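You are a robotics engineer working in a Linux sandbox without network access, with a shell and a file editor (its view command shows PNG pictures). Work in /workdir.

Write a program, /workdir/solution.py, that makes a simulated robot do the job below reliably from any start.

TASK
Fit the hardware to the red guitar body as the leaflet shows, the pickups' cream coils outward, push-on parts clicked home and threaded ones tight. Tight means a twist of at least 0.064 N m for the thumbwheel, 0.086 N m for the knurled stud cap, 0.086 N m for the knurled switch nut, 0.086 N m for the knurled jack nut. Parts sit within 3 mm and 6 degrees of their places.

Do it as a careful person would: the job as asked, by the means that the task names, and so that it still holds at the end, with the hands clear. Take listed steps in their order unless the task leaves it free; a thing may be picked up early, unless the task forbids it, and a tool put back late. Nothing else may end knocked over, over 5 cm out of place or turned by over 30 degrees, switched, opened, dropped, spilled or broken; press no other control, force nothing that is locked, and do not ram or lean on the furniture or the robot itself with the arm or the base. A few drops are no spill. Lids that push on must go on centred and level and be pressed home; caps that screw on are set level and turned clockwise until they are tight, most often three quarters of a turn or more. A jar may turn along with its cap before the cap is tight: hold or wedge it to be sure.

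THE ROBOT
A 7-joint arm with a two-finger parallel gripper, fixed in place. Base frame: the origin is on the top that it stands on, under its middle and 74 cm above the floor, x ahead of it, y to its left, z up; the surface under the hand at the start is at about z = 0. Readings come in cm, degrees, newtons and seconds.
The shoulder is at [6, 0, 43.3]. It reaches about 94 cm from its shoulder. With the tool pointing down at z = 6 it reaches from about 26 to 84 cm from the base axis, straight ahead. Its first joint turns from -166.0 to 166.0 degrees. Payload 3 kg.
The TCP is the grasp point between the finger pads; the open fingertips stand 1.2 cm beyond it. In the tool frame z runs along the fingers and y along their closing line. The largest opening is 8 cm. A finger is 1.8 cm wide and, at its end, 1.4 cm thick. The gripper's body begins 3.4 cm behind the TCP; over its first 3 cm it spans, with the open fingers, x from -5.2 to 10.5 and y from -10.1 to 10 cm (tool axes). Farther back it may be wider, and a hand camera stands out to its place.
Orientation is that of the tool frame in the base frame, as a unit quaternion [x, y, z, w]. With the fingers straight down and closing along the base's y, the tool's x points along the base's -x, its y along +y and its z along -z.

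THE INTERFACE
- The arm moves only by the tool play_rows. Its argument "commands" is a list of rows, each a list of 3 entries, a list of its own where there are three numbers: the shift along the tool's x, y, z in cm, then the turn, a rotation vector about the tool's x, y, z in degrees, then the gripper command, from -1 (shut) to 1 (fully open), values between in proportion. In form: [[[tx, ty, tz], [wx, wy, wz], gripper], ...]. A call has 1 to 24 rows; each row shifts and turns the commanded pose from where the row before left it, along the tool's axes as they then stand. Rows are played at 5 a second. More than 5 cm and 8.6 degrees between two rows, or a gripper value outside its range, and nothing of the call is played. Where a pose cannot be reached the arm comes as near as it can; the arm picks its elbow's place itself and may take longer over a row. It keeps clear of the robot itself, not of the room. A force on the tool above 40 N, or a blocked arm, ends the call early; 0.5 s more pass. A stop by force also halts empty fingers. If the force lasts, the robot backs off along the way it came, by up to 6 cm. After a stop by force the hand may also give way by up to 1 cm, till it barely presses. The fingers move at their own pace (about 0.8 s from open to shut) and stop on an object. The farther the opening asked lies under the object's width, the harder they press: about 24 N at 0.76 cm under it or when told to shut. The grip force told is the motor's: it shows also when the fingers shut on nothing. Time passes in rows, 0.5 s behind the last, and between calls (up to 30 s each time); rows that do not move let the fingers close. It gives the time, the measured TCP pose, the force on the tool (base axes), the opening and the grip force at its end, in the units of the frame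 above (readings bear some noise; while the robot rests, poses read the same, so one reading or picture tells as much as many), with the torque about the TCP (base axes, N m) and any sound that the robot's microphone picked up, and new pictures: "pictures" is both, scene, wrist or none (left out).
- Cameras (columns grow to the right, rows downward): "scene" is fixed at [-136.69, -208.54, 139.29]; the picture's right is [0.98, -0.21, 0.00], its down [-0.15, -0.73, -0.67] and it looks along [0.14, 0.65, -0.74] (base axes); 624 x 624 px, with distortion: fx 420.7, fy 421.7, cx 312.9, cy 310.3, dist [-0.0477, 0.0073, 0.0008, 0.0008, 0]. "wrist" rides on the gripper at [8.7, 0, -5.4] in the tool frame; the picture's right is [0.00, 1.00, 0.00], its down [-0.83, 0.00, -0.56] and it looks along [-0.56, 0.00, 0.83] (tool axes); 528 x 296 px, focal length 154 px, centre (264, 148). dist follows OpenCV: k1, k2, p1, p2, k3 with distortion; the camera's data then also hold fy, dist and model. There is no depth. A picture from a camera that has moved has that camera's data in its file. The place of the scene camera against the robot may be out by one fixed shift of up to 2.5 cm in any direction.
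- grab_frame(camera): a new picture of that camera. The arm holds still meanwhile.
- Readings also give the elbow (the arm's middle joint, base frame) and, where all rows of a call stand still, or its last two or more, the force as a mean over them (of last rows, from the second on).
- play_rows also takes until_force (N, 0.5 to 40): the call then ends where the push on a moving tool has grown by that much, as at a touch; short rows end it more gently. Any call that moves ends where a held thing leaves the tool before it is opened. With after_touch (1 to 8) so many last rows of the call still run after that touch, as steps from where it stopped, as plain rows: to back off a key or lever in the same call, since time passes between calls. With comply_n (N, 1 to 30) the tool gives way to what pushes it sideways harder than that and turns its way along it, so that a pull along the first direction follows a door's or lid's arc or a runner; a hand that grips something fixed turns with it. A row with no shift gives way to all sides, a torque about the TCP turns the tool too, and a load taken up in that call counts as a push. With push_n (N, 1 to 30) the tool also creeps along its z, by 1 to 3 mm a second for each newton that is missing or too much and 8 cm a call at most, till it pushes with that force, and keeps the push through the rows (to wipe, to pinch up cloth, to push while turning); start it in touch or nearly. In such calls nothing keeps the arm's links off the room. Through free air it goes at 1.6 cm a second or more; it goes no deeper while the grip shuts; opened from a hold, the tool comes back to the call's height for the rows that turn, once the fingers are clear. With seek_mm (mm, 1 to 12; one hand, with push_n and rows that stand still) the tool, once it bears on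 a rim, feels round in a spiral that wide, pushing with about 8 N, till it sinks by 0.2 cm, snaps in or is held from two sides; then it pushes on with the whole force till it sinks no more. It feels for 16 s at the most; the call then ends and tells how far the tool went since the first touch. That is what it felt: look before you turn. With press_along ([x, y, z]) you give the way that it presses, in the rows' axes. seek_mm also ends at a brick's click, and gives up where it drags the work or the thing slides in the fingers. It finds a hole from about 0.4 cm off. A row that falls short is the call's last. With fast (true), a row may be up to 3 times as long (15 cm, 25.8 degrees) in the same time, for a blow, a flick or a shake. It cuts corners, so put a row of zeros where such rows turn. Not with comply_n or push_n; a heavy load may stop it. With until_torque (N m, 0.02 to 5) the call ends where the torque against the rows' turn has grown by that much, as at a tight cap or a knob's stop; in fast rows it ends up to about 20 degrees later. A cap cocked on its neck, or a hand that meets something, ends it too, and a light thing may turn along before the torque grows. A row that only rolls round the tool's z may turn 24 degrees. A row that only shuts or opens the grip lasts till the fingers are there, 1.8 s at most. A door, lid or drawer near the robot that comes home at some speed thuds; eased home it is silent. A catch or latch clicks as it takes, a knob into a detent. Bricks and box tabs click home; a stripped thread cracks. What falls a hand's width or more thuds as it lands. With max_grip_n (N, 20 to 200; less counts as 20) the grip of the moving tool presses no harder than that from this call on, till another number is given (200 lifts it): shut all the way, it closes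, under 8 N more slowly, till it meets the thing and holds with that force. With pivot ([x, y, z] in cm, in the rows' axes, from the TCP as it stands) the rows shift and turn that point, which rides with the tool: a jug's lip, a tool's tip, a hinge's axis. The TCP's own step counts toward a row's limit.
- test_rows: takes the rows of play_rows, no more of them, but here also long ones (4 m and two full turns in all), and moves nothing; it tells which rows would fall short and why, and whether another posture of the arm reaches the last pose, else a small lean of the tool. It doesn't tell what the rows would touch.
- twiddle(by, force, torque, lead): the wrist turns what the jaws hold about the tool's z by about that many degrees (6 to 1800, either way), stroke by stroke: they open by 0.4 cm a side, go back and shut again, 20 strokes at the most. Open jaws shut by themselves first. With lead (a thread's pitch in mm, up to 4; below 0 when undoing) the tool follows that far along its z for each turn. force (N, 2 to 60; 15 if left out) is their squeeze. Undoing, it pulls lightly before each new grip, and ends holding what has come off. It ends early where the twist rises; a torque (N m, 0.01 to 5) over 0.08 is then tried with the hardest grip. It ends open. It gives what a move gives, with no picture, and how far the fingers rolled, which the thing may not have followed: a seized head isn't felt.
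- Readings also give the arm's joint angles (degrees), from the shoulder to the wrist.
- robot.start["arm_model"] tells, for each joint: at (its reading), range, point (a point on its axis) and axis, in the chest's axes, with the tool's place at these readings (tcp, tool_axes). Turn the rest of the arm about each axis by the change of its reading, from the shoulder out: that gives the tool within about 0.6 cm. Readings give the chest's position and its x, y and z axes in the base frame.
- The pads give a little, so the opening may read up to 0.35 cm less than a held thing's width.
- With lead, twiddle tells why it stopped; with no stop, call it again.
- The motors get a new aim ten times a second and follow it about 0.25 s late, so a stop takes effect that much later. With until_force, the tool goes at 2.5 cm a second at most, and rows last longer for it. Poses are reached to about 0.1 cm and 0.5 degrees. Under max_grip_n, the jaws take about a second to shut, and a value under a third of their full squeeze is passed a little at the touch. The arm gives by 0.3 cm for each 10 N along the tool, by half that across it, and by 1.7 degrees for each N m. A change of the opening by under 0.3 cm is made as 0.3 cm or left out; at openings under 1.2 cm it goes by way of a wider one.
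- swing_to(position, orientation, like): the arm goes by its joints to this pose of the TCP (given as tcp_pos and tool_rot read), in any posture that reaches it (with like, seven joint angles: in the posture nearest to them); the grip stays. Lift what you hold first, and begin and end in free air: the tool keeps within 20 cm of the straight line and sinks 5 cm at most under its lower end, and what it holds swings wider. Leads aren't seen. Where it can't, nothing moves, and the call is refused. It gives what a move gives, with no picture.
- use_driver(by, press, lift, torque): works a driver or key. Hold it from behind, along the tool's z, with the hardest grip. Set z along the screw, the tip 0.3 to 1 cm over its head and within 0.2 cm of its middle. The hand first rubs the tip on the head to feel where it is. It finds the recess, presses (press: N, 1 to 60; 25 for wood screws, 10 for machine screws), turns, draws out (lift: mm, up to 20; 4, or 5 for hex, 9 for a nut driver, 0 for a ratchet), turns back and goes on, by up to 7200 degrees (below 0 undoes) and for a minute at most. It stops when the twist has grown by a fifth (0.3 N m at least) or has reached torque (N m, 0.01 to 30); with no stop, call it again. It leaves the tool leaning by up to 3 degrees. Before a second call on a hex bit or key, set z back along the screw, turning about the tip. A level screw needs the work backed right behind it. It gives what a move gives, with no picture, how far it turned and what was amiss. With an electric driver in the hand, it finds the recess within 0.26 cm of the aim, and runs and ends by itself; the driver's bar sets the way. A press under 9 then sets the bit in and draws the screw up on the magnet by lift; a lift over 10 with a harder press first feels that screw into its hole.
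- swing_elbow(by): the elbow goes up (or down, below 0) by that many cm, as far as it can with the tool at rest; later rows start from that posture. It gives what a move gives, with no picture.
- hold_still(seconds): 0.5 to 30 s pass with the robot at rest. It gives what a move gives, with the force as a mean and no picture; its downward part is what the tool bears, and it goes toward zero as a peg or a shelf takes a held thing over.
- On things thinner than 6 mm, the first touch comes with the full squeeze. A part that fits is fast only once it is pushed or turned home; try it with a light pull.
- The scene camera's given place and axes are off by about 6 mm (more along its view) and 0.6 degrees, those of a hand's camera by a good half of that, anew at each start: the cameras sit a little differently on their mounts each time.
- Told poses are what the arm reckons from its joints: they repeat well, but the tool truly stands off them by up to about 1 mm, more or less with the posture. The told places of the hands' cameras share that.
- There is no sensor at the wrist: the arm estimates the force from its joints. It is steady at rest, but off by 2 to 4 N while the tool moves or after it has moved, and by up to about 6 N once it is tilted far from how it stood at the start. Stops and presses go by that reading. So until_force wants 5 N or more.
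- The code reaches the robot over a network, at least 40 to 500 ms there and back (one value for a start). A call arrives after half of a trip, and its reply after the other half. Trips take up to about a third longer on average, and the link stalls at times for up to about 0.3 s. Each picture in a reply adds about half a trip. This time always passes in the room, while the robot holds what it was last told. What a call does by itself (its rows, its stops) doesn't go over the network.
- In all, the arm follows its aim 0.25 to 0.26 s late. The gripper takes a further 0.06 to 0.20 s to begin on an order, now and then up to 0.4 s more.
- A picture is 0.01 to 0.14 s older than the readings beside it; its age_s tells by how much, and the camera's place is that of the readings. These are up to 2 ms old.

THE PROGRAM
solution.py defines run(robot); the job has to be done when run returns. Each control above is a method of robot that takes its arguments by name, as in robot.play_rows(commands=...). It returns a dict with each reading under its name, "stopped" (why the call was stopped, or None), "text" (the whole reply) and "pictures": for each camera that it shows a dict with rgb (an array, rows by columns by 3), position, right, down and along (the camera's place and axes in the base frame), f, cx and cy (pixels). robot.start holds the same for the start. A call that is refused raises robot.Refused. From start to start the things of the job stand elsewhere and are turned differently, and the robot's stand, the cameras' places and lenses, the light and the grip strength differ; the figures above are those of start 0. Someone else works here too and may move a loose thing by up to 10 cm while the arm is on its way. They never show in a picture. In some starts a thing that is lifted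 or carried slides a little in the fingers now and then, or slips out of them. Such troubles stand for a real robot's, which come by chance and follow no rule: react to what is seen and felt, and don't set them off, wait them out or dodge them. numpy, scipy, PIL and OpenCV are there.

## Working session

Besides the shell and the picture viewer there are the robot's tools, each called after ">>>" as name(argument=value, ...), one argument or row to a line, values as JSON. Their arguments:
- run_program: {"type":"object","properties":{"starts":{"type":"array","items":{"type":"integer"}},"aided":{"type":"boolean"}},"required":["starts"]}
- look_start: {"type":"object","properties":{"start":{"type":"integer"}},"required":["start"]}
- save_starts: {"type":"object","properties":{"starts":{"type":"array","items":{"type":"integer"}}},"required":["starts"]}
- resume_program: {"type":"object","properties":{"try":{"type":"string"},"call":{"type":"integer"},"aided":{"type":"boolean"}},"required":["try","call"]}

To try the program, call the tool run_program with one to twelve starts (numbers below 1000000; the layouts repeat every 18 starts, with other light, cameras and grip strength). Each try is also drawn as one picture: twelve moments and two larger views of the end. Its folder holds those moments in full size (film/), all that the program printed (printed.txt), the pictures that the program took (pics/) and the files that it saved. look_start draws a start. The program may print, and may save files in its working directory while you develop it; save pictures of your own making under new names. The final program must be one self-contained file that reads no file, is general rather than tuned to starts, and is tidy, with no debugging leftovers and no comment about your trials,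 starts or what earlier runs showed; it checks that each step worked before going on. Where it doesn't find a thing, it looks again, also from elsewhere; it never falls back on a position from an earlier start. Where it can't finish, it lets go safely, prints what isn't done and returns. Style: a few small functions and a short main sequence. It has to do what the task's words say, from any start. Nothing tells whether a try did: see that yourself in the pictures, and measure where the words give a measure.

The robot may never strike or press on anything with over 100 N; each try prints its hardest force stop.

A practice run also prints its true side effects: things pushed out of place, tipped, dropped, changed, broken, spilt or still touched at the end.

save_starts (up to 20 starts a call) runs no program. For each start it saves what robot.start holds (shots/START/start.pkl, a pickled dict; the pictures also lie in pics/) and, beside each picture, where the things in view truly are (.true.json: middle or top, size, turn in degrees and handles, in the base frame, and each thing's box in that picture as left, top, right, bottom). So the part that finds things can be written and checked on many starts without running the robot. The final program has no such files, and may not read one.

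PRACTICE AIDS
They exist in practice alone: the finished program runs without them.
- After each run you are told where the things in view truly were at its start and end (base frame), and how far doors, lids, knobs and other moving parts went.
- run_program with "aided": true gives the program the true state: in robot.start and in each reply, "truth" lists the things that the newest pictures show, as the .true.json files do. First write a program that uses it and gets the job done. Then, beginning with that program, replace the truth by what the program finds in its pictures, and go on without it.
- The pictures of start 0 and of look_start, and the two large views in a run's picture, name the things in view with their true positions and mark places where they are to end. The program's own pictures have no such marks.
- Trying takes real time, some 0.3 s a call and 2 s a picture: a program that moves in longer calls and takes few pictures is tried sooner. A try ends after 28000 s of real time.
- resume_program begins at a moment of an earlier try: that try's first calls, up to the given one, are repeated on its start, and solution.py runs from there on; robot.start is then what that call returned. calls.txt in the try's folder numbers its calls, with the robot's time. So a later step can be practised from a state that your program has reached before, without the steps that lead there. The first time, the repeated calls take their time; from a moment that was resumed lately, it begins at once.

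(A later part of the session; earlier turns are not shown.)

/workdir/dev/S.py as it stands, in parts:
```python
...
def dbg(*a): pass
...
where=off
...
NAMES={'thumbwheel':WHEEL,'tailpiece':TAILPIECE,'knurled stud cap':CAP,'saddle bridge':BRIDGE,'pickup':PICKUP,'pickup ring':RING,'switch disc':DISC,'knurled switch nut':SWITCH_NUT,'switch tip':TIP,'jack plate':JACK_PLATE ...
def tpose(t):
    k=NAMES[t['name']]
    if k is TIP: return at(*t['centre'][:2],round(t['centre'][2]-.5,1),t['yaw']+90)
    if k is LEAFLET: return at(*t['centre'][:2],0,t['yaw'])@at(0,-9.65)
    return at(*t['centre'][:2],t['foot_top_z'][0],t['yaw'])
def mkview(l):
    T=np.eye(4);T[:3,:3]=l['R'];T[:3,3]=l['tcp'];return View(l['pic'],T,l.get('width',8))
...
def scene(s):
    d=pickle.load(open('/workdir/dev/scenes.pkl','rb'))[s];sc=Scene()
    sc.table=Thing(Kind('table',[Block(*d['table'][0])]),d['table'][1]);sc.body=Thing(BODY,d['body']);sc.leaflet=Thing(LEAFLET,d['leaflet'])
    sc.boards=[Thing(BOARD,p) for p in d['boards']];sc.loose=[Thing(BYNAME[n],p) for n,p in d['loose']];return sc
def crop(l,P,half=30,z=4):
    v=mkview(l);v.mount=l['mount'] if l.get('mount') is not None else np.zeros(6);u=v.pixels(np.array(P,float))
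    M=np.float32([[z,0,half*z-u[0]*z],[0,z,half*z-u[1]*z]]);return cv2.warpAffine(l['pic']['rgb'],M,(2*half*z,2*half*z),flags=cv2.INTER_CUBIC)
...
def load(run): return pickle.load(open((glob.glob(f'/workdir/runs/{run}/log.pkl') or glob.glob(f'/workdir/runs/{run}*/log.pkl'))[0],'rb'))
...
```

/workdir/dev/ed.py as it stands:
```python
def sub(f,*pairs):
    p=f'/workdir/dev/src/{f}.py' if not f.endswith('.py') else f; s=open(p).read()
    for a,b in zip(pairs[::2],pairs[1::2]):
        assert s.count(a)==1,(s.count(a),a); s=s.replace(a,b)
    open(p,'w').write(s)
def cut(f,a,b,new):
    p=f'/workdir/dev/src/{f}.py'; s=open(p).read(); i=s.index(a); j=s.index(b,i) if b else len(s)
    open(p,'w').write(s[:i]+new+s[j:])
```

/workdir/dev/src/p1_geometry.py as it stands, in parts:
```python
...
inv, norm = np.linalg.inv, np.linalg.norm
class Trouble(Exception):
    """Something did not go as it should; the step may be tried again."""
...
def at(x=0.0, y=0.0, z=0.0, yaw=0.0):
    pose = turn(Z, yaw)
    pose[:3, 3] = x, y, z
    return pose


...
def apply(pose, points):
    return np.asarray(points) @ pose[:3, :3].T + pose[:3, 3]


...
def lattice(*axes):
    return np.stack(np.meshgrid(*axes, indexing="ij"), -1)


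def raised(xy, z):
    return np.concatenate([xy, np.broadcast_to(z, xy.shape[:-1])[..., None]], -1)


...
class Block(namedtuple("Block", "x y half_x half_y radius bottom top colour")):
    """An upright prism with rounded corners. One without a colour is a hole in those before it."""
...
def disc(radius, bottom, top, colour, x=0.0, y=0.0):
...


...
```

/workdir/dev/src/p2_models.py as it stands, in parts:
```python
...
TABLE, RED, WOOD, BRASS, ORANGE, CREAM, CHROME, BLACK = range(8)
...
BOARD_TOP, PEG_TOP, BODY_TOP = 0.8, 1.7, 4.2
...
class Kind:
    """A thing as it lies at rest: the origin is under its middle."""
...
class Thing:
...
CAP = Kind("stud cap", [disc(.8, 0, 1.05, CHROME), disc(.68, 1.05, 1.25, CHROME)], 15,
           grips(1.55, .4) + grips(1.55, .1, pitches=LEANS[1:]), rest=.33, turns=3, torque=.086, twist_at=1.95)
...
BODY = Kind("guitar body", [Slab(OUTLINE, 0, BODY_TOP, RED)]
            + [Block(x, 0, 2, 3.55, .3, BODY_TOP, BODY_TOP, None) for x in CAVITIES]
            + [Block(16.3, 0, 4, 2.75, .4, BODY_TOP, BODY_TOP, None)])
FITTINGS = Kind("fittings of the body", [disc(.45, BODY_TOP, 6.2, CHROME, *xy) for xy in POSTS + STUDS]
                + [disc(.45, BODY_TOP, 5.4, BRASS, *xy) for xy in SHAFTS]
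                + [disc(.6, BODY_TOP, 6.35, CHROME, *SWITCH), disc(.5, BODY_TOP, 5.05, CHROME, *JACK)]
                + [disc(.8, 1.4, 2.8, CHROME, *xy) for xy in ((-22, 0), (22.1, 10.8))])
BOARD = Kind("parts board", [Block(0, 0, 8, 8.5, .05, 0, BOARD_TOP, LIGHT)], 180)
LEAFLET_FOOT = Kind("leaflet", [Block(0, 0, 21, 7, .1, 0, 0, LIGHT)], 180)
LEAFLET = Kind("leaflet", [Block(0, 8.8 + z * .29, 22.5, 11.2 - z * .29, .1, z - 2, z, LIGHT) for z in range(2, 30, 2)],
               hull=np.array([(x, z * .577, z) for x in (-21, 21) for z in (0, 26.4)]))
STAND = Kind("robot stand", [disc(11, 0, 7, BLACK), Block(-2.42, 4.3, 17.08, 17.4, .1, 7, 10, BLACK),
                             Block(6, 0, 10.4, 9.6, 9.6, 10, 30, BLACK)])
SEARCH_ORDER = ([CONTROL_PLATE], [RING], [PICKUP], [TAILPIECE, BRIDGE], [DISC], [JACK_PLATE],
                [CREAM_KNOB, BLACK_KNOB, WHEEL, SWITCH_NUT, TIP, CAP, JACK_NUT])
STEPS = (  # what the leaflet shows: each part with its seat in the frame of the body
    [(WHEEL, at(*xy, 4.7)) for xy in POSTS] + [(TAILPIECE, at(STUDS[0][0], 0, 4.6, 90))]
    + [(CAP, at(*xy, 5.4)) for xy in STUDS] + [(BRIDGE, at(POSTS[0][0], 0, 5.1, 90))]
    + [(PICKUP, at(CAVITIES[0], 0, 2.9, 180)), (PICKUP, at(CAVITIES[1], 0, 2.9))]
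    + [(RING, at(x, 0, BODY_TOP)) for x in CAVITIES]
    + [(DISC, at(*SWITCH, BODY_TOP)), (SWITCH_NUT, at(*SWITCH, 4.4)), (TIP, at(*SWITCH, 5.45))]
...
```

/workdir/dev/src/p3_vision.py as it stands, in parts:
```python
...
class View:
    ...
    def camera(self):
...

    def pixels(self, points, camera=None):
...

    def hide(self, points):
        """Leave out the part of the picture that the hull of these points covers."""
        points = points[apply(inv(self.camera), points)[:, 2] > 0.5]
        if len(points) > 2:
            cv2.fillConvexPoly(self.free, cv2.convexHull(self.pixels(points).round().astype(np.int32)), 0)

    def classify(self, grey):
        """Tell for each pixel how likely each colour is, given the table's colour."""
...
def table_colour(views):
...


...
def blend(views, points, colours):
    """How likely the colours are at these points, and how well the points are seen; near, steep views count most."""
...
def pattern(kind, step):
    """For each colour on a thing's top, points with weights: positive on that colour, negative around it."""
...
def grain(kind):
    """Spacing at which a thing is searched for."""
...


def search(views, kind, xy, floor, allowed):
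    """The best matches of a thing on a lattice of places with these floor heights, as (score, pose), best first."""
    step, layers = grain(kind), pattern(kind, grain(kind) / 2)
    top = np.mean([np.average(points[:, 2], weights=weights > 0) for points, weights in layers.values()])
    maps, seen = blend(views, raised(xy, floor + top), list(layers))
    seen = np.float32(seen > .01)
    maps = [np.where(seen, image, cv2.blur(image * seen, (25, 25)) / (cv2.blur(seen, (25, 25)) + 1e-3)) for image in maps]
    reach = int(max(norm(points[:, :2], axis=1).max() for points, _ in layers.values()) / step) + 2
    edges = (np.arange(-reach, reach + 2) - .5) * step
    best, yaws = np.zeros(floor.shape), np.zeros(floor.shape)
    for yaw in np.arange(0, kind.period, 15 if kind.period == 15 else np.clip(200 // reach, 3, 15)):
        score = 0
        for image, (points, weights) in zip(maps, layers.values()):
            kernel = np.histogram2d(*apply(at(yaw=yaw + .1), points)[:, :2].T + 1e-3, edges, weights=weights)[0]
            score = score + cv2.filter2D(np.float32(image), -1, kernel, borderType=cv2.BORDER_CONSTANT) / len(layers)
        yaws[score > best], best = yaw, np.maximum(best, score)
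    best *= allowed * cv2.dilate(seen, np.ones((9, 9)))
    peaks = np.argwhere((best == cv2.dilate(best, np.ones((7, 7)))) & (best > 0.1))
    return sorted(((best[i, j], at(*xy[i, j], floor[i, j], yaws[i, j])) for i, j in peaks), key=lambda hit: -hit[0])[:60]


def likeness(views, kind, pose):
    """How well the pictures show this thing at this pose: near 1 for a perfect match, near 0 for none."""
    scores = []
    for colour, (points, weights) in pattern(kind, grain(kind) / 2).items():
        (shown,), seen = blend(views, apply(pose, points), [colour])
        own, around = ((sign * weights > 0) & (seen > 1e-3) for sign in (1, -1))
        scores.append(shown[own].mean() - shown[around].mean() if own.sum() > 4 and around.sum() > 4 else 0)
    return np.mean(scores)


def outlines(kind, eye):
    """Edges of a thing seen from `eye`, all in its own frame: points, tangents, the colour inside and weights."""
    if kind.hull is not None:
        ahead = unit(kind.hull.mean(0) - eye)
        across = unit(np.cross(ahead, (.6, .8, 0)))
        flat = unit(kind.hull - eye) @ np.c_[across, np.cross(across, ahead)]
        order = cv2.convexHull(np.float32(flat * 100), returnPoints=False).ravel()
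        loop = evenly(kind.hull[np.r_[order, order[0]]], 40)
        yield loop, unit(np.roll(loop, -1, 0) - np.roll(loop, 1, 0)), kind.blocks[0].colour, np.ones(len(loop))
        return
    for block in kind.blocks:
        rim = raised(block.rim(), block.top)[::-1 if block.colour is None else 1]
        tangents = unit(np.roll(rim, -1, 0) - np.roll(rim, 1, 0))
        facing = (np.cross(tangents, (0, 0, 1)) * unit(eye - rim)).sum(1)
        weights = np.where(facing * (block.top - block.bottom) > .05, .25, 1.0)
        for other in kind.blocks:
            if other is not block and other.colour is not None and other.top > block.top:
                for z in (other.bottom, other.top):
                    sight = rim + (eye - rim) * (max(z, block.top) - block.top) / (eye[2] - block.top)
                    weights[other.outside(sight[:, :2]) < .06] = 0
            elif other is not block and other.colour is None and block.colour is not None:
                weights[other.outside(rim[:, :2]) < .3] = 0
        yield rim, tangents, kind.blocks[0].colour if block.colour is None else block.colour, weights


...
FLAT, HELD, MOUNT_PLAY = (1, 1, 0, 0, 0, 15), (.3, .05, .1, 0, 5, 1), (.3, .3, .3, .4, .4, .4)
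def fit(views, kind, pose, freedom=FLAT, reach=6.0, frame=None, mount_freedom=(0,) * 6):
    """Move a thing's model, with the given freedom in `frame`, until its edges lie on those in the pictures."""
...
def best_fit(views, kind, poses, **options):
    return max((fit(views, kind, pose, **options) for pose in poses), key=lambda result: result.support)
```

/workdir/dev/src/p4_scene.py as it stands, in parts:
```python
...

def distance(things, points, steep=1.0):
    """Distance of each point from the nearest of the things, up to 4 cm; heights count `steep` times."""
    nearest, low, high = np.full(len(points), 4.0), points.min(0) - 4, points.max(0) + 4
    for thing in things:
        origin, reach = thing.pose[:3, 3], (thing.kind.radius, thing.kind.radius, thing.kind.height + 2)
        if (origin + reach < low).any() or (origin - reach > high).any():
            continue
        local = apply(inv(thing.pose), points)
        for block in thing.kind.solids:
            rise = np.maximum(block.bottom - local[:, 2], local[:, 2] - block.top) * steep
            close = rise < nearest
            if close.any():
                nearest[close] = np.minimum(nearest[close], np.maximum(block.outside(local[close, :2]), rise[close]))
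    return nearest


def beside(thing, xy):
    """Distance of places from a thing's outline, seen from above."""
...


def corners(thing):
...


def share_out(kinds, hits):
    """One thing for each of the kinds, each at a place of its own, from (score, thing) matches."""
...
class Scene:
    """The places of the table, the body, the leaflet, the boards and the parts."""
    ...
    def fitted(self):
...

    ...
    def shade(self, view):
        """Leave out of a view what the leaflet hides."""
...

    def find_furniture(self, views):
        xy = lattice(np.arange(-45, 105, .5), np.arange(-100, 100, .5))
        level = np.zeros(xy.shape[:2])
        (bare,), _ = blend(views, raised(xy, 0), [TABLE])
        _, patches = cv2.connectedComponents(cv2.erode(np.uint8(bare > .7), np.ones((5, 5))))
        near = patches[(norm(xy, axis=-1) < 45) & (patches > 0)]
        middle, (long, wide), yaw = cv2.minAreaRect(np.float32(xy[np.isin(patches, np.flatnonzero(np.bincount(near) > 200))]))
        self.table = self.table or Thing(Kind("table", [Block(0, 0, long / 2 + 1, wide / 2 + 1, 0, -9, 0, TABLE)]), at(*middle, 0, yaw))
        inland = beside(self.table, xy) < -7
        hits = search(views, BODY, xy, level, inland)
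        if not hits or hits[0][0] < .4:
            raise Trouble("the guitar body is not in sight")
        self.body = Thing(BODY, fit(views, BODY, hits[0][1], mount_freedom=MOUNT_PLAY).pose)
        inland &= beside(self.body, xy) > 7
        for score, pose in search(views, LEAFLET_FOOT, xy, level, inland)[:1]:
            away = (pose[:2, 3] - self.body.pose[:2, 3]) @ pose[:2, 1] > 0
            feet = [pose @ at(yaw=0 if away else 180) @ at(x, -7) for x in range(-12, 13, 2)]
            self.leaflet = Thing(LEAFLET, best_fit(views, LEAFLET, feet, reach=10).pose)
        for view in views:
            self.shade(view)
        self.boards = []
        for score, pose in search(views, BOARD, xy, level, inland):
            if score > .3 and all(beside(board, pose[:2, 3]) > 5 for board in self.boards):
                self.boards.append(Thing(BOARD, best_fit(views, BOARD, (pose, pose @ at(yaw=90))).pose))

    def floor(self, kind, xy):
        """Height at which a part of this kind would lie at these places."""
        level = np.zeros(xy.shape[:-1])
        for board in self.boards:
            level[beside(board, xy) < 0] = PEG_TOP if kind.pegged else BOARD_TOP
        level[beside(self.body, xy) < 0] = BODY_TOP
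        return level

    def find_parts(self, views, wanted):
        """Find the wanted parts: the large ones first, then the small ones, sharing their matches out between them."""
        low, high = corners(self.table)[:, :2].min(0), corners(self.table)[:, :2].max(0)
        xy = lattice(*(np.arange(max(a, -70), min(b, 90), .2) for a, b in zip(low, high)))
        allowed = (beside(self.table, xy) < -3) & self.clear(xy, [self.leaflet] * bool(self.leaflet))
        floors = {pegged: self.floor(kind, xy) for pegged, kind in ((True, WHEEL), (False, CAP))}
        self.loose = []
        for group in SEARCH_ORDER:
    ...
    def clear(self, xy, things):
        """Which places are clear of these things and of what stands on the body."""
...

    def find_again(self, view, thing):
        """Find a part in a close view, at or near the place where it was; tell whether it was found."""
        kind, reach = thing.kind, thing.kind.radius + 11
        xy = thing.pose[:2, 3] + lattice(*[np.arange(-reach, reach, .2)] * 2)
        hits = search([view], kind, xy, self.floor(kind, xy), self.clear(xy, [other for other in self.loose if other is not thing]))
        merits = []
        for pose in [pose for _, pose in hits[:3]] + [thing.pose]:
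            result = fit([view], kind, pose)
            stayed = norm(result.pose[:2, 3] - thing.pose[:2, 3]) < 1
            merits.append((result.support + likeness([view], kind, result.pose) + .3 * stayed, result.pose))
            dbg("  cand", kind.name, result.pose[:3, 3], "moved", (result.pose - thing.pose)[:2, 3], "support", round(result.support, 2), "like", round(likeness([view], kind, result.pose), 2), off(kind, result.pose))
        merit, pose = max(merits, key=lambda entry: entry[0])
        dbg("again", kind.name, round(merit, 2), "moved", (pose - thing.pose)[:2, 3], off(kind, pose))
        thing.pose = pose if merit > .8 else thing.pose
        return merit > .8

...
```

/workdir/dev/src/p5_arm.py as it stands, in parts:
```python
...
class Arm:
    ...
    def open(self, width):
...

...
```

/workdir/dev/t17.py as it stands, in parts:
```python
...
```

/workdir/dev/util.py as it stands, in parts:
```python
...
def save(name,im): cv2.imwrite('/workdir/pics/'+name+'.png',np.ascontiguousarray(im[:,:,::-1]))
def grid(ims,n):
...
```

```bash
cd /workdir/dev; cat > e.py <<'EOF'
from ed import *
sub('p3_vision','''    scores = []
    for colour, (points, weights) in pattern''','''    if kind.hull is not None:
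        return silhouette_likeness(views, apply(pose, kind.hull), kind.blocks[0].colour)
    scores = []
    for colour, (points, weights) in pattern''',
'''def likeness(views, kind, pose):''','''def silhouette_likeness(views, hull, colour):
    """How much more of a colour there is just inside the silhouette of a convex shape than just outside it."""
    sums = np.zeros((2, 2))
    for view in views:
        shape, brush = view.cover(hull), np.ones((7, 7))
        for side, band in enumerate((shape - cv2.erode(shape, brush), cv2.dilate(shape, brush) - shape)):
            sums[side] += (band * view.free * view.colours[colour]).sum(), (band * view.free).sum()
    return sums[:, 0] / (sums[:, 1] + 3) @ (1, -1)


def likeness(views, kind, pose):''',
'''    def hide(self, points):
        """Leave out the part of the picture that the hull of these points covers."""
        points = points[apply(inv(self.camera), points)[:, 2] > 0.5]
        if len(points) > 2:
            cv2.fillConvexPoly(self.free, cv2.convexHull(self.pixels(points).round().astype(np.int32)), 0)
''','''    def cover(self, points):
        """The part of the picture that the hull of these points covers."""
        points, mask = points[apply(inv(self.camera), points)[:, 2] > 0.5], np.zeros_like(self.free)
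        if len(points) > 2:
            cv2.fillConvexPoly(mask, cv2.convexHull(self.pixels(points).round().astype(np.int32)), 1)
        return mask

    def hide(self, points):
        self.free *= 1 - self.cover(points)
''',
'''    return max((fit(views, kind, pose, **options) for pose in poses), key=lambda result: result.support)''',
'''    return max((fit(views, kind, pose, **options) for pose in poses),
               key=lambda result: result.support + likeness(views, kind, result.pose))''')
sub('p4_scene','for x in range(-12, 13, 2)]','for x in range(-10, 11, 2)]')
EOF
python e.py; (timeout 550 python t17.py 0 > /tmp/a0.txt &  timeout 550 python t17.py 1 > /tmp/a1.txt; wait); cat /tmp/a0.txt /tmp/a1.txt | sort | awk '{gsub(/[\[\]]/," "); if ($9>0.6||$9<-0.6||$6!=$7) print}'
```

```text
028_start16 0 0 4 boards 2 2 leaf   1.96 -0.05  0.0
035_start13 0 0 3 boards 2 2 leaf  -2.72 -0.25  -0.3
035_start13 125 7 3 boards 2 2 leaf  -2.73 -0.25  0.4
035_start13 199 17 3 boards 2 2 leaf  -2.62 -0.25  0.2
035_start13 54 5 3 boards 2 2 leaf  -2.71 -0.24  0.3
035_start13 79 6 3 boards 2 2 leaf  -2.63 -0.24  0.2
035_start13 99 6 3 boards 2 2 leaf  -2.64 -0.15  -0.2
```

```bash
cd /workdir/dev; cat > t.py <<'EOF'
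from S import *
SV=pickle.load(open('surveys.pkl','rb'))
for k in (('035_start13',0),('028_start16',0),('035_start5',0)):
    d=SV[k];s=int(k[0].split('start')[1])%18
    t=[t for t in d['truth'] if t['name']=='leaflet']
    print(k,t[:1]); 
    if t: print((inv(tpose(t[0]))@scene(s).leaflet.pose)[:2,3])
for k,d in SV.items():
    print(k,d['step'],[(t['name'],t['centre'],t.get('tilt'),t['foot_top_z']) for t in d['truth'] if t.get('tilt') and t['name'] not in ('switch tip','leaflet')]) if d['step'] else 0
EOF
python t.py | cut -c1-330
```

```text
('035_start13', 0) [{'name': 'leaflet', 'centre': [59.9, 4.8, 13.3], 'size': [42.0, 19.3, 26.5], 'yaw': -90.0, 'tilt': 0, 'foot_top_z': [0.0, 26.5]}]
[2.82 0.35]
('028_start16', 0) [{'name': 'leaflet', 'centre': [60.3, -1.5, 13.3], 'size': [42.0, 19.3, 26.5], 'yaw': -88.0, 'tilt': 0, 'foot_top_z': [0.0, 26.5]}]
[-1.87  0.2 ]
('035_start5', 0) [{'name': 'leaflet', 'centre': [59.7, -5.8, 13.3], 'size': [42.0, 19.3, 26.5], 'yaw': -90.0, 'tilt': 0, 'foot_top_z': [0.0, 26.5]}]
[ 0.09 -0.08]
('035_start1', 65) 6 []
('035_start1', 90) 7 []
('035_start1', 173) 19 [('volume knob', [19.8, 16.2, 5.7], 41, [4.3, 7.2])]
('035_start1', 192) 19 [('volume knob', [19.8, 16.2, 5.7], 41, [4.3, 7.2])]
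('035_start1', 210) 19 [('volume knob', [19.8, 16.2, 5.7], 41, [4.3, 7.2])]
('035_start1', 228) 19 [('volume knob', [19.8, 16.2, 5.7], 41, [4.3, 7.2])]
('035_start1', 248) 19 [('volume knob', [19.8, 16.2, 5.7], 41, [4.3, 7.2])]
('035_start10', 126) 18 [('tone knob', [41.3, 18.6, 5.4], 90, [3.9, 6.9])]
('035_start10', 147) 18 [('tone knob', [41.3, 18.6, 5.4], 90, [3.9, 6.9])]
('035_start10', 166) 18 [('tone knob', [41.3, 18.6, 5.4], 90, [3.9, 6.9])]
('035_start10', 186) 18 [('tone knob', [41.3, 18.6, 5.4], 90, [3.9, 6.9])]
('035_start10', 205) 18 [('tone knob', [41.3, 18.6, 5.4], 90, [3.9, 6.9])]
('035_start11', 59) 6 []
('035_start11', 128) 15 [('control plate', [37.5, 45.7, 1.2], 8, [0.0, 2.4])]
('035_start11', 154) 16 [('tone knob', [22.2, 30.7, 5.7], 42, [4.1, 7.4])]
('035_start12', 42) 3 []
('035_start12', 79) 6 []
('035_start12', 107) 7 []
('035_start12', 133) 8 []
('035_start12', 157) 9 []
('035_start12', 176) 9 []
('035_start12', 253) 19 [('volume knob', [41.0, -0.8, 5.0], 4, [4.2, 5.9])]
('035_start12', 274) 19 [('volume knob', [22.6, 17.8, 5.6], 90, [4.2, 7.0])]
('035_start12', 292) 19 [('volume knob', [22.6, 17.8, 5.6], 90, [4.2, 7.0])]
('035_start12', 311) 19 [('volume knob', [22.6, 17.8, 5.6], 90, [4.2, 7.0])]
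('035_start12', 329) 19 [('volume knob', [22.6, 17.8, 5.6], 90, [4.2, 7.0])]
('035_start13', 54) 5 []
('035_start13', 79) 6 []
('035_start13', 99) 6 []
('035_start13', 125) 7 []
('035_start13', 199) 17 []
('035_start15', 55) 5 []
('035_start15', 87) 7 []
('035_start15', 172) 19 []
('035_start2', 116) 16 []
('035_start5', 69) 7 []
('035_start6', 46) 4 []
('035_start6', 65) 4 []
('035_start6', 85) 4 []
('035_start6', 104) 4 []
('035_start6', 122) 4 []
('035_start8', 58) 6 []
('028_start0', 58) 7 []
('028_start0', 102) 12 []
('028_start0', 136) 12 []
('028_start7', 48) 4 []
('028_start9', 50) 4 []
```

```bash
cd /workdir/runs; for d in 035_* 028_*; do grep -B4 "TROUBLE.*slipped" $d/dbg.txt | grep -v "^--" | cut -c1-210 | sed "s/^/${d#*_start} /" | grep -v "pic " | tail -n 40; done | awk '{ $2=""; print }' | cut -c1-190
```

```text
11  424 t997.3 play_rows 1 [ 38.38 -32.45 5.53] F [1.7, 0.3, 0.8] w 8.0 g 0.2 q [-45 36 0 138 -2 5 -89]
11  425 t999.6 play_rows 8 {'until_force': 8} [ 38.43 -32.44 2.61] F [0.4, -1.9, 1.5] w 8.0 g 0.0 q [-46 41 0 135 -2 2 -89]
11  426 t1001.1 play_rows 3 {'max_grip_n': 200} [ 38.42 -32.43 2.61] F [0.6, -1.8, 1.4] w 6.9 g 41.0 q [-46 41 0 135 -2 2 -89]
11  427 t1002.8 play_rows 5 [ 38.43 -32.52 4.94] F [1.9, -0.7, 0.7] w 0.0 g 18.3 q [-46 37 1 137 -2 4 -89] stopped in row 4: the held thing left the tool; the commanded pose is now the measu
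11  the pickup slipped out of the fingers
11  929 t1995.6 play_rows 3 {'max_grip_n': 200} [43.84 49.75 2.66] F [2.3, 1.9, 1.8] w 3.31 g 41.0 q [ 52 54 0 101 0 24 -24] stops so far: 1, the hardest at 40 N
11  930 t1997.4 play_rows 5 [43.81 49.74 5.76] F [1.3, 0.6, -2.1] w 3.31 g 40.8 q [ 52 49 0 104 0 26 -24] stops so far: 1, the hardest at 40 N
11  931 t1998.4 play_rows 1 [43.78 49.66 9.62] F [3.0, 0.7, 0.6] w 3.31 g 40.5 q [ 52 44 0 107 0 28 -24] stops so far: 1, the hardest at 40 N
11  932 t2000.5 swing_to [40.29 42.57 8.76] F [1.1, -0.9, 1.6] w 0.0 g 28.6 q [ 41 38 8 121 -24 23 -71] the held thing left the tool; the commanded pose is now the measured one stops so far:
11  the control plate slipped out of the fingers
12  like 0.7 support 0.52 [-0.04 -0. ]
12  270 t592.2 play_rows 8 {'until_force': 8} [15.04 45.26 1.67] F [0.0, 2.0, 1.1] w 2.53 g 0.1 q [ 78 43 0 134 -1 1 -40]
12  271 t593.6 play_rows 3 {'max_grip_n': 200} [15.03 45.25 1.69] F [0.0, 2.1, 1.3] w 1.47 g 28.5 q [ 78 43 0 134 -1 1 -40]
12  272 t595.2 play_rows 5 [15.03 45.25 4.55] F [-0.1, 2.6, -1.9] w 0.0 g 20.0 q [ 77 38 0 136 -1 4 -40] stopped in row 5: the held thing left the tool; the commanded pose is now the measure
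12  the stud cap slipped out of the fingers
12  776 t1461.0 play_rows 5 [ 48.24 -28.49 6.17] F [1.0, 0.3, -1.6] w 0.78 g 28.9 q [-33 38 0 129 0 11 -22]
12  777 t1461.9 play_rows 1 [ 48.19 -28.46 9.94] F [2.0, 2.0, -2.2] w 0.78 g 29.0 q [-33 32 0 132 0 15 -22]
12  778 t1462.9 play_rows 2 [ 44.09 -25.68 9.94] F [-0.7, -0.1, -1.5] w 0.78 g 28.8 q [-33 28 0 141 0 10 -22]
12  779 t1465.0 swing_to [45.86 -3.81 9.3 ] F [2.2, 2.2, -2.2] w 0.0 g 21.0 q [-22 27 9 147 -39 9 -11] the held thing left the tool; the commanded pose is now the measured one
12  the pickup ring slipped out of the fingers
12  1510 t2736.9 play_rows 5 [ 26.17 -18.41 4.9 ] F [0.2, 0.6, -1.8] w 2.3 g 29.3 q [ -9 35 -13 149 119 9 -36]
12  1511 t2738.9 play_rows 3 [ 26.22 -18.38 13.03] F [-0.7, 1.7, -0.7] w 2.3 g 29.1 q [-16 13 -7 166 75 1 5]
12  1512 t2741.4 swing_to [39.89 -6.35 13.4 ] F [1.0, 0.8, -2.2] w 2.3 g 29.1 q [ 5 14 -11 164 10 0 -24]
12  1513 t2742.9 swing_to [41.11 0.89 13.36] F [-1.3, 2.2, -0.6] w 0.0 g 23.0 q [ 11 15 -11 163 -12 -2 -34] the held thing left the tool; the commanded pose is now the measured one heard: th
12  the black knob slipped out of the fingers
13  393 t897.0 play_rows 3 {'max_grip_n': 200} [-0.75 36.3 1.34] F [-2.7, 0.6, 2.9] w 1.15 g 30.7 q [ 78 44 7 136 -93 5 -50]
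13  394 t898.6 play_rows 5 [-0.75 36.26 4.26] F [-1.9, 0.3, 1.2] w 1.15 g 30.7 q [ 76 38 9 141 -84 5 -58]
13  395 t899.9 play_rows 2 [-0.8 36.27 9.89] F [-0.8, 0.4, 1.4] w 1.15 g 30.6 q [ 66 27 20 150 -66 9 -76]
13  396 t901.5 swing_to [12.13 34.82 9.83] F [-1.0, -0.8, 1.6] w 0.0 g 24.4 q [ 49 26 16 151 -72 7 -76] the held thing left the tool; the commanded pose is now the measured one
13  the bridge slipped out of the fingers
13  705 t1351.5 play_rows 1 [ 17.57 -26.76 5.56] F [-2.2, -0.4, 1.7] w 4.9 g 0.0 q [-36 34 -12 148 112 7 1]
13  706 t1353.7 play_rows 8 {'until_force': 8} [ 17.61 -26.77 2.61] F [-1.2, 1.0, 1.4] w 4.9 g 0.0 q [-34 41 -13 144 119 10 -4]
13  707 t1355.1 play_rows 3 {'max_grip_n': 200} [ 17.61 -26.77 2.61] F [-1.4, 1.0, 2.2] w 3.78 g 30.8 q [-34 41 -13 144 119 10 -4]
13  708 t1356.4 play_rows 5 [ 17.68 -26.79 5.05] F [-1.9, -0.4, 1.1] w 0.11 g 0.0 q [-36 35 -11 148 114 7 0] stopped in row 5: the held thing left the tool; the commanded pose is now the mea
13  the pickup slipped out of the fingers
15  402 t900.4 play_rows 3 {'max_grip_n': 200} [ 7.84 39.35 1.39] F [2.1, -0.5, 0.1] w 1.15 g 39.9 q [ 87 42 0 145 -3 -7 0]
15  403 t902.0 play_rows 5 [ 7.88 39.3 4.32] F [-1.2, -0.7, 0.7] w 1.15 g 40.5 q [ 87 36 -1 148 -3 -4 0]
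15  404 t903.1 play_rows 2 [ 7.83 39.27 9.98] F [0.2, 1.7, 0.8] w 1.15 g 39.8 q [ 87 24 0 152 -3 2 0]
15  405 t904.6 swing_to [19.33 35.53 9.93] F [1.0, 0.4, 1.0] w 0.0 g 30.7 q [ 64 24 0 154 -26 1 -29] the held thing left the tool; the commanded pose is now the measured one heard: thud
15  the bridge slipped out of the fingers
15  1194 t2279.6 play_rows 5 [ 1.16 -32.28 4.89] F [2.2, -1.4, 1.5] w 2.31 g 40.2 q [-73 36 -8 145 101 4 -32]
15  1195 t2280.8 play_rows 2 [ 1.17 -32.32 10.51] F [-0.3, -2.1, 0.1] w 2.31 g 39.9 q [-71 23 -11 155 75 4 -7]
15  1196 t2283.1 swing_to [ 27.81 -27.48 9.77] F [2.4, -1.4, 0.1] w 2.31 g 39.6 q [-43 22 -5 157 5 4 -32]
15  1197 t2285.3 swing_to [37.1 -4.07 9.72] F [-0.7, -0.2, -1.3] w 0.0 g 31.2 q [-17 21 0 159 -54 4 -56] the held thing left the tool; the commanded pose is now the measured one heard: thud
15  the black knob slipped out of the fingers
```

```bash
cd /workdir/dev; cat > e.py <<'EOF'
from ed import *
cut('p3_vision','def search(views','def silhouette_likeness','''def search(views, kind, low, high, height, allowed):
    """The best matches of a thing that stands at this height within a rectangle, as (score, pose), best first."""
    step, layers = grain(kind), pattern(kind, grain(kind) / 2)
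    xy = lattice(*(np.arange(a, b, step) for a, b in zip(low, high)))
    if not xy.size:
        return []
    top = np.mean([np.average(points[:, 2], weights=weights > 0) for points, weights in layers.values()])
    maps, seen = blend(views, raised(xy, height + top), list(layers))
    seen = np.float32(seen > .01)
    maps = [np.where(seen, image, cv2.blur(image * seen, (25, 25)) / (cv2.blur(seen, (25, 25)) + 1e-3)) for image in maps]
    reach = int(max(norm(points[:, :2], axis=1).max() for points, _ in layers.values()) / step) + 2
    edges = (np.arange(-reach, reach + 2) - .5) * step
    best, yaws = np.zeros(seen.shape), np.zeros(seen.shape)
    for yaw in np.arange(0, kind.period, 15 if kind.period == 15 else np.clip(200 // reach, 3, 15)):
        score = 0
        for image, (points, weights) in zip(maps, layers.values()):
            kernel = np.histogram2d(*apply(at(yaw=yaw + .1), points)[:, :2].T + 1e-3, edges, weights=weights)[0]
            score = score + cv2.filter2D(np.float32(image), -1, kernel, borderType=cv2.BORDER_CONSTANT) / len(layers)
        yaws[score > best], best = yaw, np.maximum(best, score)
    peaks = (best == cv2.dilate(best, np.ones((7, 7)))) & (best * cv2.dilate(seen, np.ones((9, 9))) > 0.1)
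    if peaks.any():
        peaks[peaks] = allowed(xy[peaks])
    return sorted(((best[i, j], at(*xy[i, j], height, yaws[i, j])) for i, j in np.argwhere(peaks)), key=lambda hit: -hit[0])[:40]


''')
cut('p4_scene','    def find_furniture','    def find_again','''    def find_furniture(self, views):
        xy = lattice(*(np.arange(a, b, .5) for a, b in zip(*FIELD)))
        (bare,), _ = blend(views, raised(xy, 0), [TABLE])
        _, patches = cv2.connectedComponents(cv2.erode(np.uint8(bare > .7), np.ones((5, 5))))
        near = patches[(norm(xy, axis=-1) < 45) & (patches > 0)]
        middle, (long, wide), yaw = cv2.minAreaRect(np.float32(xy[np.isin(patches, np.flatnonzero(np.bincount(near) > 200))]))
        self.table = self.table or Thing(Kind("table", [Block(0, 0, long / 2 + 1, wide / 2 + 1, 0, -9, 0, TABLE)]), at(*middle, 0, yaw))
        hits = search(views, BODY, *FIELD, 0, lambda xy: beside(self.table, xy) < -7)
        if not hits or hits[0][0] < .4:
            raise Trouble("the guitar body is not in sight")
        self.body = Thing(BODY, fit(views, BODY, hits[0][1], mount_freedom=MOUNT_PLAY).pose)

        def inland(xy):
            return (beside(self.table, xy) < -7) & (beside(self.body, xy) > 7)

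        for score, pose in search(views, LEAFLET_FOOT, *FIELD, 0, inland)[:1]:
            away = (pose[:2, 3] - self.body.pose[:2, 3]) @ pose[:2, 1] > 0
            feet = [pose @ at(yaw=0 if away else 180) @ at(x, -7) for x in range(-10, 11, 2)]
            self.leaflet = Thing(LEAFLET, best_fit(views, LEAFLET, feet, reach=10).pose)
        for view in views:
            self.shade(view)
        self.boards = []
        for score, pose in search(views, BOARD, *FIELD, 0, inland):
            if score > .3 and all(beside(board, pose[:2, 3]) > 5 for board in self.boards):
                self.boards.append(Thing(BOARD, best_fit(views, BOARD, (pose, pose @ at(yaw=90))).pose))

    def matches(self, views, kind, low, high, others):
        """Matches of a part within a rectangle, on the table, the boards and the body, but clear of `others`."""
        on_boards = [(board, PEG_TOP if kind.pegged else BOARD_TOP) for board in self.boards]
        supports = [(self.table, 0), *on_boards, (self.body, BODY_TOP)]
        taken = others + self.fitted() + [Thing(FITTINGS, self.body.pose), Thing(STAND_FOOT, at())] + [self.leaflet] * bool(self.leaflet)
        hits = []
        for support, height in supports:
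            def allowed(xy):
                covered = [beside(other, xy) < 0 for other, level in supports if level > height]
                return (beside(support, xy) < (0 if height else -3)) & ~np.any(covered, 0) & (distance(taken, raised(xy, 1), 0) > .4)

            outline, rim = corners(support)[:, :2], kind.radius + 2
            hits += search(views, kind, np.maximum(outline.min(0) - rim, low), np.minimum(outline.max(0) + rim, high), height, allowed)
        return sorted(hits, key=lambda hit: -hit[0])

    def find_parts(self, views, wanted):
        """Find the wanted parts: the large ones first, then the small ones, sharing their matches out between them."""
        self.loose = []
        for group in SEARCH_ORDER:
            kinds = [kind for kind in wanted if kind in group]
            self.loose += share_out(kinds, [(score + .15 * (pose[2, 3] == PEG_TOP), Thing(kind, pose)) for kind in dict.fromkeys(kinds)
                                            for score, pose in self.matches(views, kind, *FIELD, self.loose)])
        dbg(*[f"\\nfound {t.kind.name} {t.pose[:3, 3]} {likeness(views, t.kind, t.pose):.2f} {where(t.kind, t.pose)}" for t in self.loose])

''')
sub('p4_scene','''        xy = thing.pose[:2, 3] + lattice(*[np.arange(-reach, reach, .2)] * 2)
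        hits = search([view], kind, xy, self.floor(kind, xy), self.clear(xy, [other for other in self.loose if other is not thing]))
''','''        others = [other for other in self.loose if other is not thing]
        hits = self.matches([view], kind, thing.pose[:2, 3] - reach, thing.pose[:2, 3] + reach, others)
''','''def distance(things''','''FIELD = (-45, -90), (95, 90)  # corners of the rectangle that the arm can look at


def distance(things''')
sub('p2_models','''STAND = Kind("robot stand", [disc(11, 0, 7, BLACK), Block(''','''STAND_FOOT = Kind("foot of the robot stand", [disc(11, 0, 7, BLACK)])
STAND = Kind("robot stand", [*STAND_FOOT.blocks, Block(''')
EOF
python e.py; cat > t18.py <<'EOF'
# whole survey on all logged surveys
from S import *
import sys
SV=pickle.load(open('surveys.pkl','rb'))
part=int(sys.argv[1]);pat=sys.argv[2] if len(sys.argv)>2 else ''
for n,((r,i),d) in enumerate(SV.items()):
    if n%2!=part or not 12<len(d['pics'])<26 or pat not in r: continue
    V=[mkview(l) for l in d['pics']]
    g=table_colour(V[:12]);sc=Scene();t0=time.time();sc.steps_done=STEPS[:d['step']]
    for v in V: v.classify(g);v.mount=d['mount'] if d['mount'] is not None else np.zeros(6)
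    sc.find_furniture(V[:12])
    for v in V[12:]: v.mount=V[0].mount;sc.shade(v)
    sc.find_parts(V,[k for k,_ in STEPS[d['step']:]])
    bad=[(t.kind.name,t.pose[:3,3].round(1)) for t in sc.loose if min([norm(t.pose[:2,3]-u['centre'][:2]) for u in d['truth'] if NAMES.get(u['name']) is t.kind],default=9)>.8]
    print(r,i,d['step'],round(time.time()-t0),'missing',20-d['step']-len(sc.loose),bad,flush=True)
EOF
(timeout 570 python t18.py 0 > /tmp/a0.txt &  timeout 570 python t18.py 1 > /tmp/a1.txt; wait); cat /tmp/a0.txt /tmp/a1.txt | sort
```

```text
028_start0 0 0 16 missing 0 []
028_start0 136 12 8 missing 1 []
028_start0 58 7 13 missing 0 []
028_start14 0 0 21 missing 0 []
028_start16 0 0 17 missing 0 []
028_start3 0 0 16 missing 0 []
028_start7 0 0 22 missing 0 []
028_start9 0 0 17 missing 0 []
035_start1 0 0 20 missing 0 []
035_start1 173 19 4 missing 1 []
035_start1 192 19 5 missing 1 []
035_start1 210 19 4 missing 1 []
035_start1 228 19 5 missing 1 []
035_start1 248 19 4 missing 1 []
035_start1 65 6 16 missing 0 []
035_start1 90 7 16 missing 0 []
035_start10 0 0 19 missing 0 [('jack nut', array([29.9, 37.4,  1.7]))]
035_start10 126 18 5 missing 1 []
035_start10 147 18 5 missing 1 []
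035_start10 166 18 5 missing 1 []
035_start10 186 18 5 missing 0 []
035_start10 205 18 5 missing 1 []
035_start11 0 0 19 missing 0 [('jack nut', array([32.3, 51.1,  1.7]))]
035_start11 128 15 7 missing 0 [('control plate', array([34.9, 48.5,  1.7]))]
035_start11 154 16 5 missing 1 [('cream knob', array([ 28.8, -35.8,   0. ]))]
035_start11 59 6 16 missing 0 [('jack nut', array([32.3, 51.1,  1.7]))]
035_start12 0 0 21 missing 0 []
035_start12 107 7 16 missing 0 []
035_start12 133 8 12 missing 0 []
035_start12 157 9 12 missing 0 []
035_start12 176 9 11 missing 0 []
035_start12 253 19 5 missing 0 []
035_start12 274 19 4 missing 1 []
035_start12 292 19 5 missing 1 []
035_start12 311 19 5 missing 1 []
035_start12 329 19 5 missing 1 []
035_start12 42 3 17 missing 0 []
035_start12 79 6 16 missing 0 []
035_start13 0 0 21 missing 0 []
035_start13 125 7 15 missing 0 []
035_start13 199 17 4 missing 0 []
035_start13 54 5 17 missing 0 []
035_start13 79 6 15 missing 0 []
035_start13 99 6 15 missing 0 []
035_start15 0 0 19 missing 0 []
035_start15 172 19 5 missing 0 []
035_start15 55 5 17 missing 0 []
035_start15 87 7 15 missing 0 []
035_start17 0 0 17 missing 0 [('jack nut', array([34.5, 53.4,  1.7]))]
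035_start2 0 0 21 missing 0 []
035_start2 116 16 5 missing 0 []
035_start4 0 0 20 missing 0 []
035_start5 0 0 20 missing 0 []
035_start5 69 7 16 missing 0 []
035_start6 0 0 19 missing 1 []
035_start6 104 4 15 missing 0 []
035_start6 122 4 18 missing 1 []
035_start6 46 4 17 missing 0 []
035_start6 65 4 16 missing 1 []
035_start6 85 4 17 missing 1 []
035_start8 0 0 21 missing 0 []
035_start8 58 6 21 missing 0 []
```

```bash
cd /workdir/runs; for s in 10 11 17; do grep "found jack nut" 035_start$s/dbg.txt | head -2;done; cd ../dev; cat > t.py <<'EOF'
from S import *
SV=pickle.load(open('surveys.pkl','rb'))
ims=[]
for k,P in ((('035_start10',0),(29.9,37.4,2.3)),(('035_start11',0),(32.3,51.1,2.3)),(('035_start17',0),(34.5,53.4,2.3))):
    d=SV[k];print([(t['name'],t['centre']) for t in d['truth'] if 'nut' in t['name']])
    ls=sorted(d['pics'],key=lambda l:norm(l['pic']['position']-np.array(P)))[:3]
    ims+=[crop(l,P,40,4) for l in ls]
save('a',grid(ims,3))
EOF
python t.py
```

```text
found jack nut [29.8 37.5  1.7] 0.31  
found jack nut [32.4 51.1  1.7] 0.34  
found jack nut [32.2 51.1  1.7] 0.33  
found jack nut [34.5 53.4  1.7] 0.28  
[('knurled switch nut', [37.1, -22.8, 2.0])]
[('knurled switch nut', [39.8, -12.3, 2.0])]
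[('knurled switch nut', [32.9, -9.6, 2.0])]
```

View /workdir/pics/a.png

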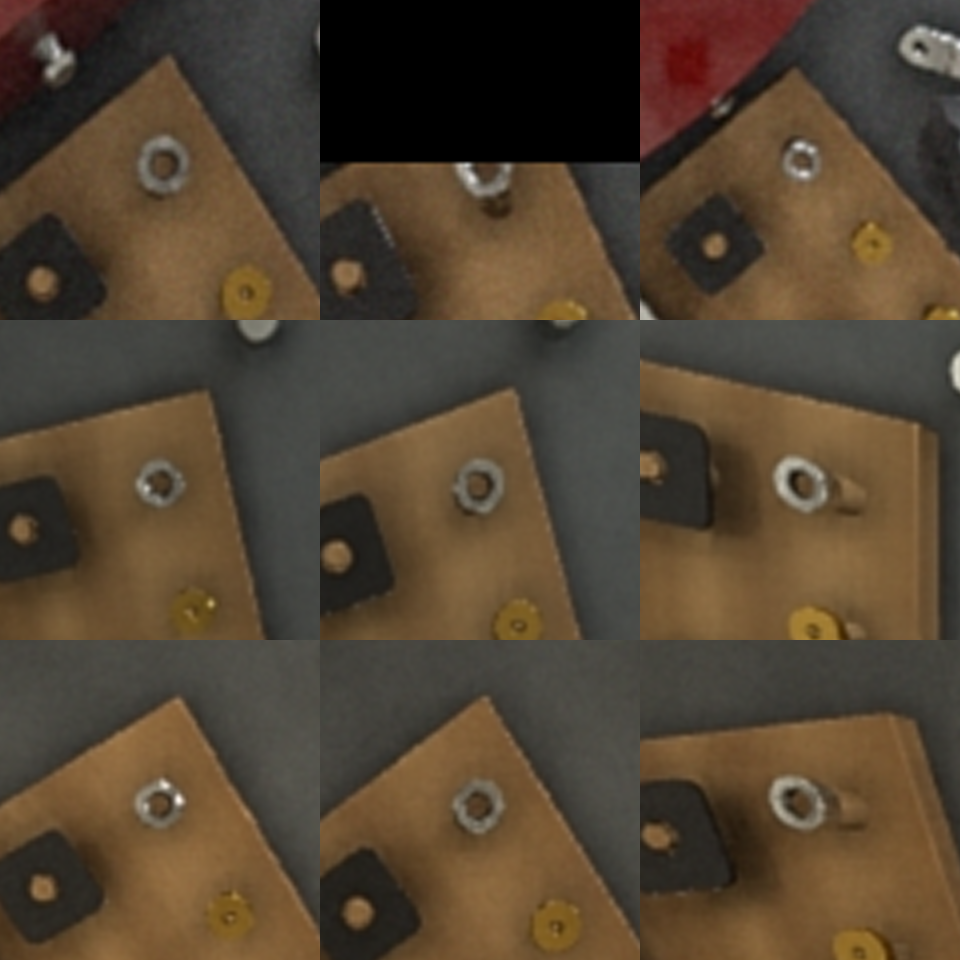

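```bash
cd /workdir/dev; grep -n "cap" ../runs/035_start6/dbg.txt | grep -v "^[0-9]*:  \. " | cut -c1-170 | head -50; cat > t.py <<'EOF'
from S import *
L=load('035_start6');sc=scene(6)
caps=[t.pose[:3,3] for t in sc.loose if t.kind is CAP];print(caps)
P=min(caps,key=lambda p:norm(p[:2]-(6,0)))+(0,0,1)
ims=[]
for i,l in enumerate(L[:46]):
    v=mkview(l);u=v.pixels(P)
    if apply(inv(v.camera),P)[2]>1 and 0<u[0]<528 and 0<u[1]<296 and norm(v.camera[:3,3]-P)<45:
        im=crop(l,P,25,4);cv2.putText(im,f"{i} {l['by'][-1][:5]} f{v.free[int(u[1]),int(u[0])]:.0f}",(2,14),0,.5,(255,255,0));ims.append(im)
save('a',grid(ims,6))
EOF
python t.py
```

```text
55:found stud cap [25.4 17.2  0. ] 0.61  
296:==== step 3 stud cap call 265 real 1071
301:seated stud cap [ 0.24 -0.17 -0.15] 0.0 support 0.25 like 0.24 | off [ 11.18 -15.07] foot 5.40 yaw -0.0 tilt 0
307:  cand stud cap [25.48 17.19  0.  ] moved [ 0.08 -0.01] support 0.58 like 0.65 | off [ 0.08 -0.01] foot 0.00 yaw -0.0 tilt 0
308:  cand stud cap [16.45 16.5   0.  ] moved [-8.95 -0.7 ] support 0.28 like 0.09 | off [1.15 0.5 ] foot 0.00 yaw -0.0 tilt 0
309:  cand stud cap [25.48 17.19  0.  ] moved [ 0.08 -0.01] support 0.58 like 0.65 | off [ 0.08 -0.01] foot 0.00 yaw -0.0 tilt 0
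310:again stud cap 1.53 moved [ 0.08 -0.01] | off [ 0.08 -0.01] foot 0.00 yaw -0.0 tilt 0
311:plan stud cap 6.0 True [25.48 17.19  1.6 ] [-0. -0. -1.] 2.6500000000000004
328:touch stud cap True False [-0.02 -0.    0.06]
374:seated stud cap [-0.04  0.02  0.03] -0.0 support 0.51 like 0.59 | off [ 0.04 -0.08] foot 0.00 yaw 0.0 tilt 0
375:==== step 4 stud cap call 332 real 1277
380:seated stud cap [ 0.04  0.06 -0.18] -0.0 support 0.18 like 0.17 | off [-8.16 -0.02] foot 0.00 yaw 0.0 tilt 0
382:TROUBLE the stud cap is not in sight
383:==== step 4 stud cap call 336 real 1282
388:seated stud cap [-0.05  0.01 -0.01] -0.0 support 0.16 like 0.13 | off [-8.14  0.02] foot 0.00 yaw 0.0 tilt 0
438:found stud cap [15.4 16.   0. ] 0.25  
454:  cand stud cap [15.46 16.11  0.  ] moved [0.06 0.11] support 0.3 like 0.03 | off [0.16 0.11] foot 0.00 yaw -0.0 tilt 0
455:again stud cap 0.62 moved [0.06 0.11] | off [0.16 0.11] foot 0.00 yaw -0.0 tilt 0
456:TROUBLE the stud cap is not where it was
457:==== step 4 stud cap call 405 real 1400
465:seated stud cap [ 0.02 -0.01  0.34] 0.0 support 0.22 like -0.0 | off [-8.16 -0.01] foot 0.00 yaw 0.0 tilt 0
521:found stud cap [-6.2 -9.4  0. ] 0.23 WRONG 33.3 
530:TROUBLE the stud cap is out of reach
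531:==== step 4 stud cap call 477 real 1510
538:seated stud cap [ 0.    0.07 -0.18] -0.0 support 0.23 like 0.15 | off [-8.15 -0.  ] foot 0.00 yaw 0.0 tilt 0
598:TROUBLE the stud cap is not in sight
599:==== step 4 stud cap call 543 real 1637
607:seated stud cap [ 0.01  0.08 -0.23] 0.0 support 0.22 like 0.18 | off [-8.16 -0.  ] foot 0.00 yaw 0.0 tilt 0
666:TROUBLE the stud cap is not in sight
667:==== step 4 stud cap call 608 real 1744
675:seated stud cap [-0.01  0.1  -0.25] 0.0 support 0.24 like 0.19 | off [-8.14 -0.01] foot 0.00 yaw 0.0 tilt 0
739:TROUBLE the stud cap is not in sight
[array([25.4, 17.2,  0. ]), array([15.3, 16. ,  0. ])]
```

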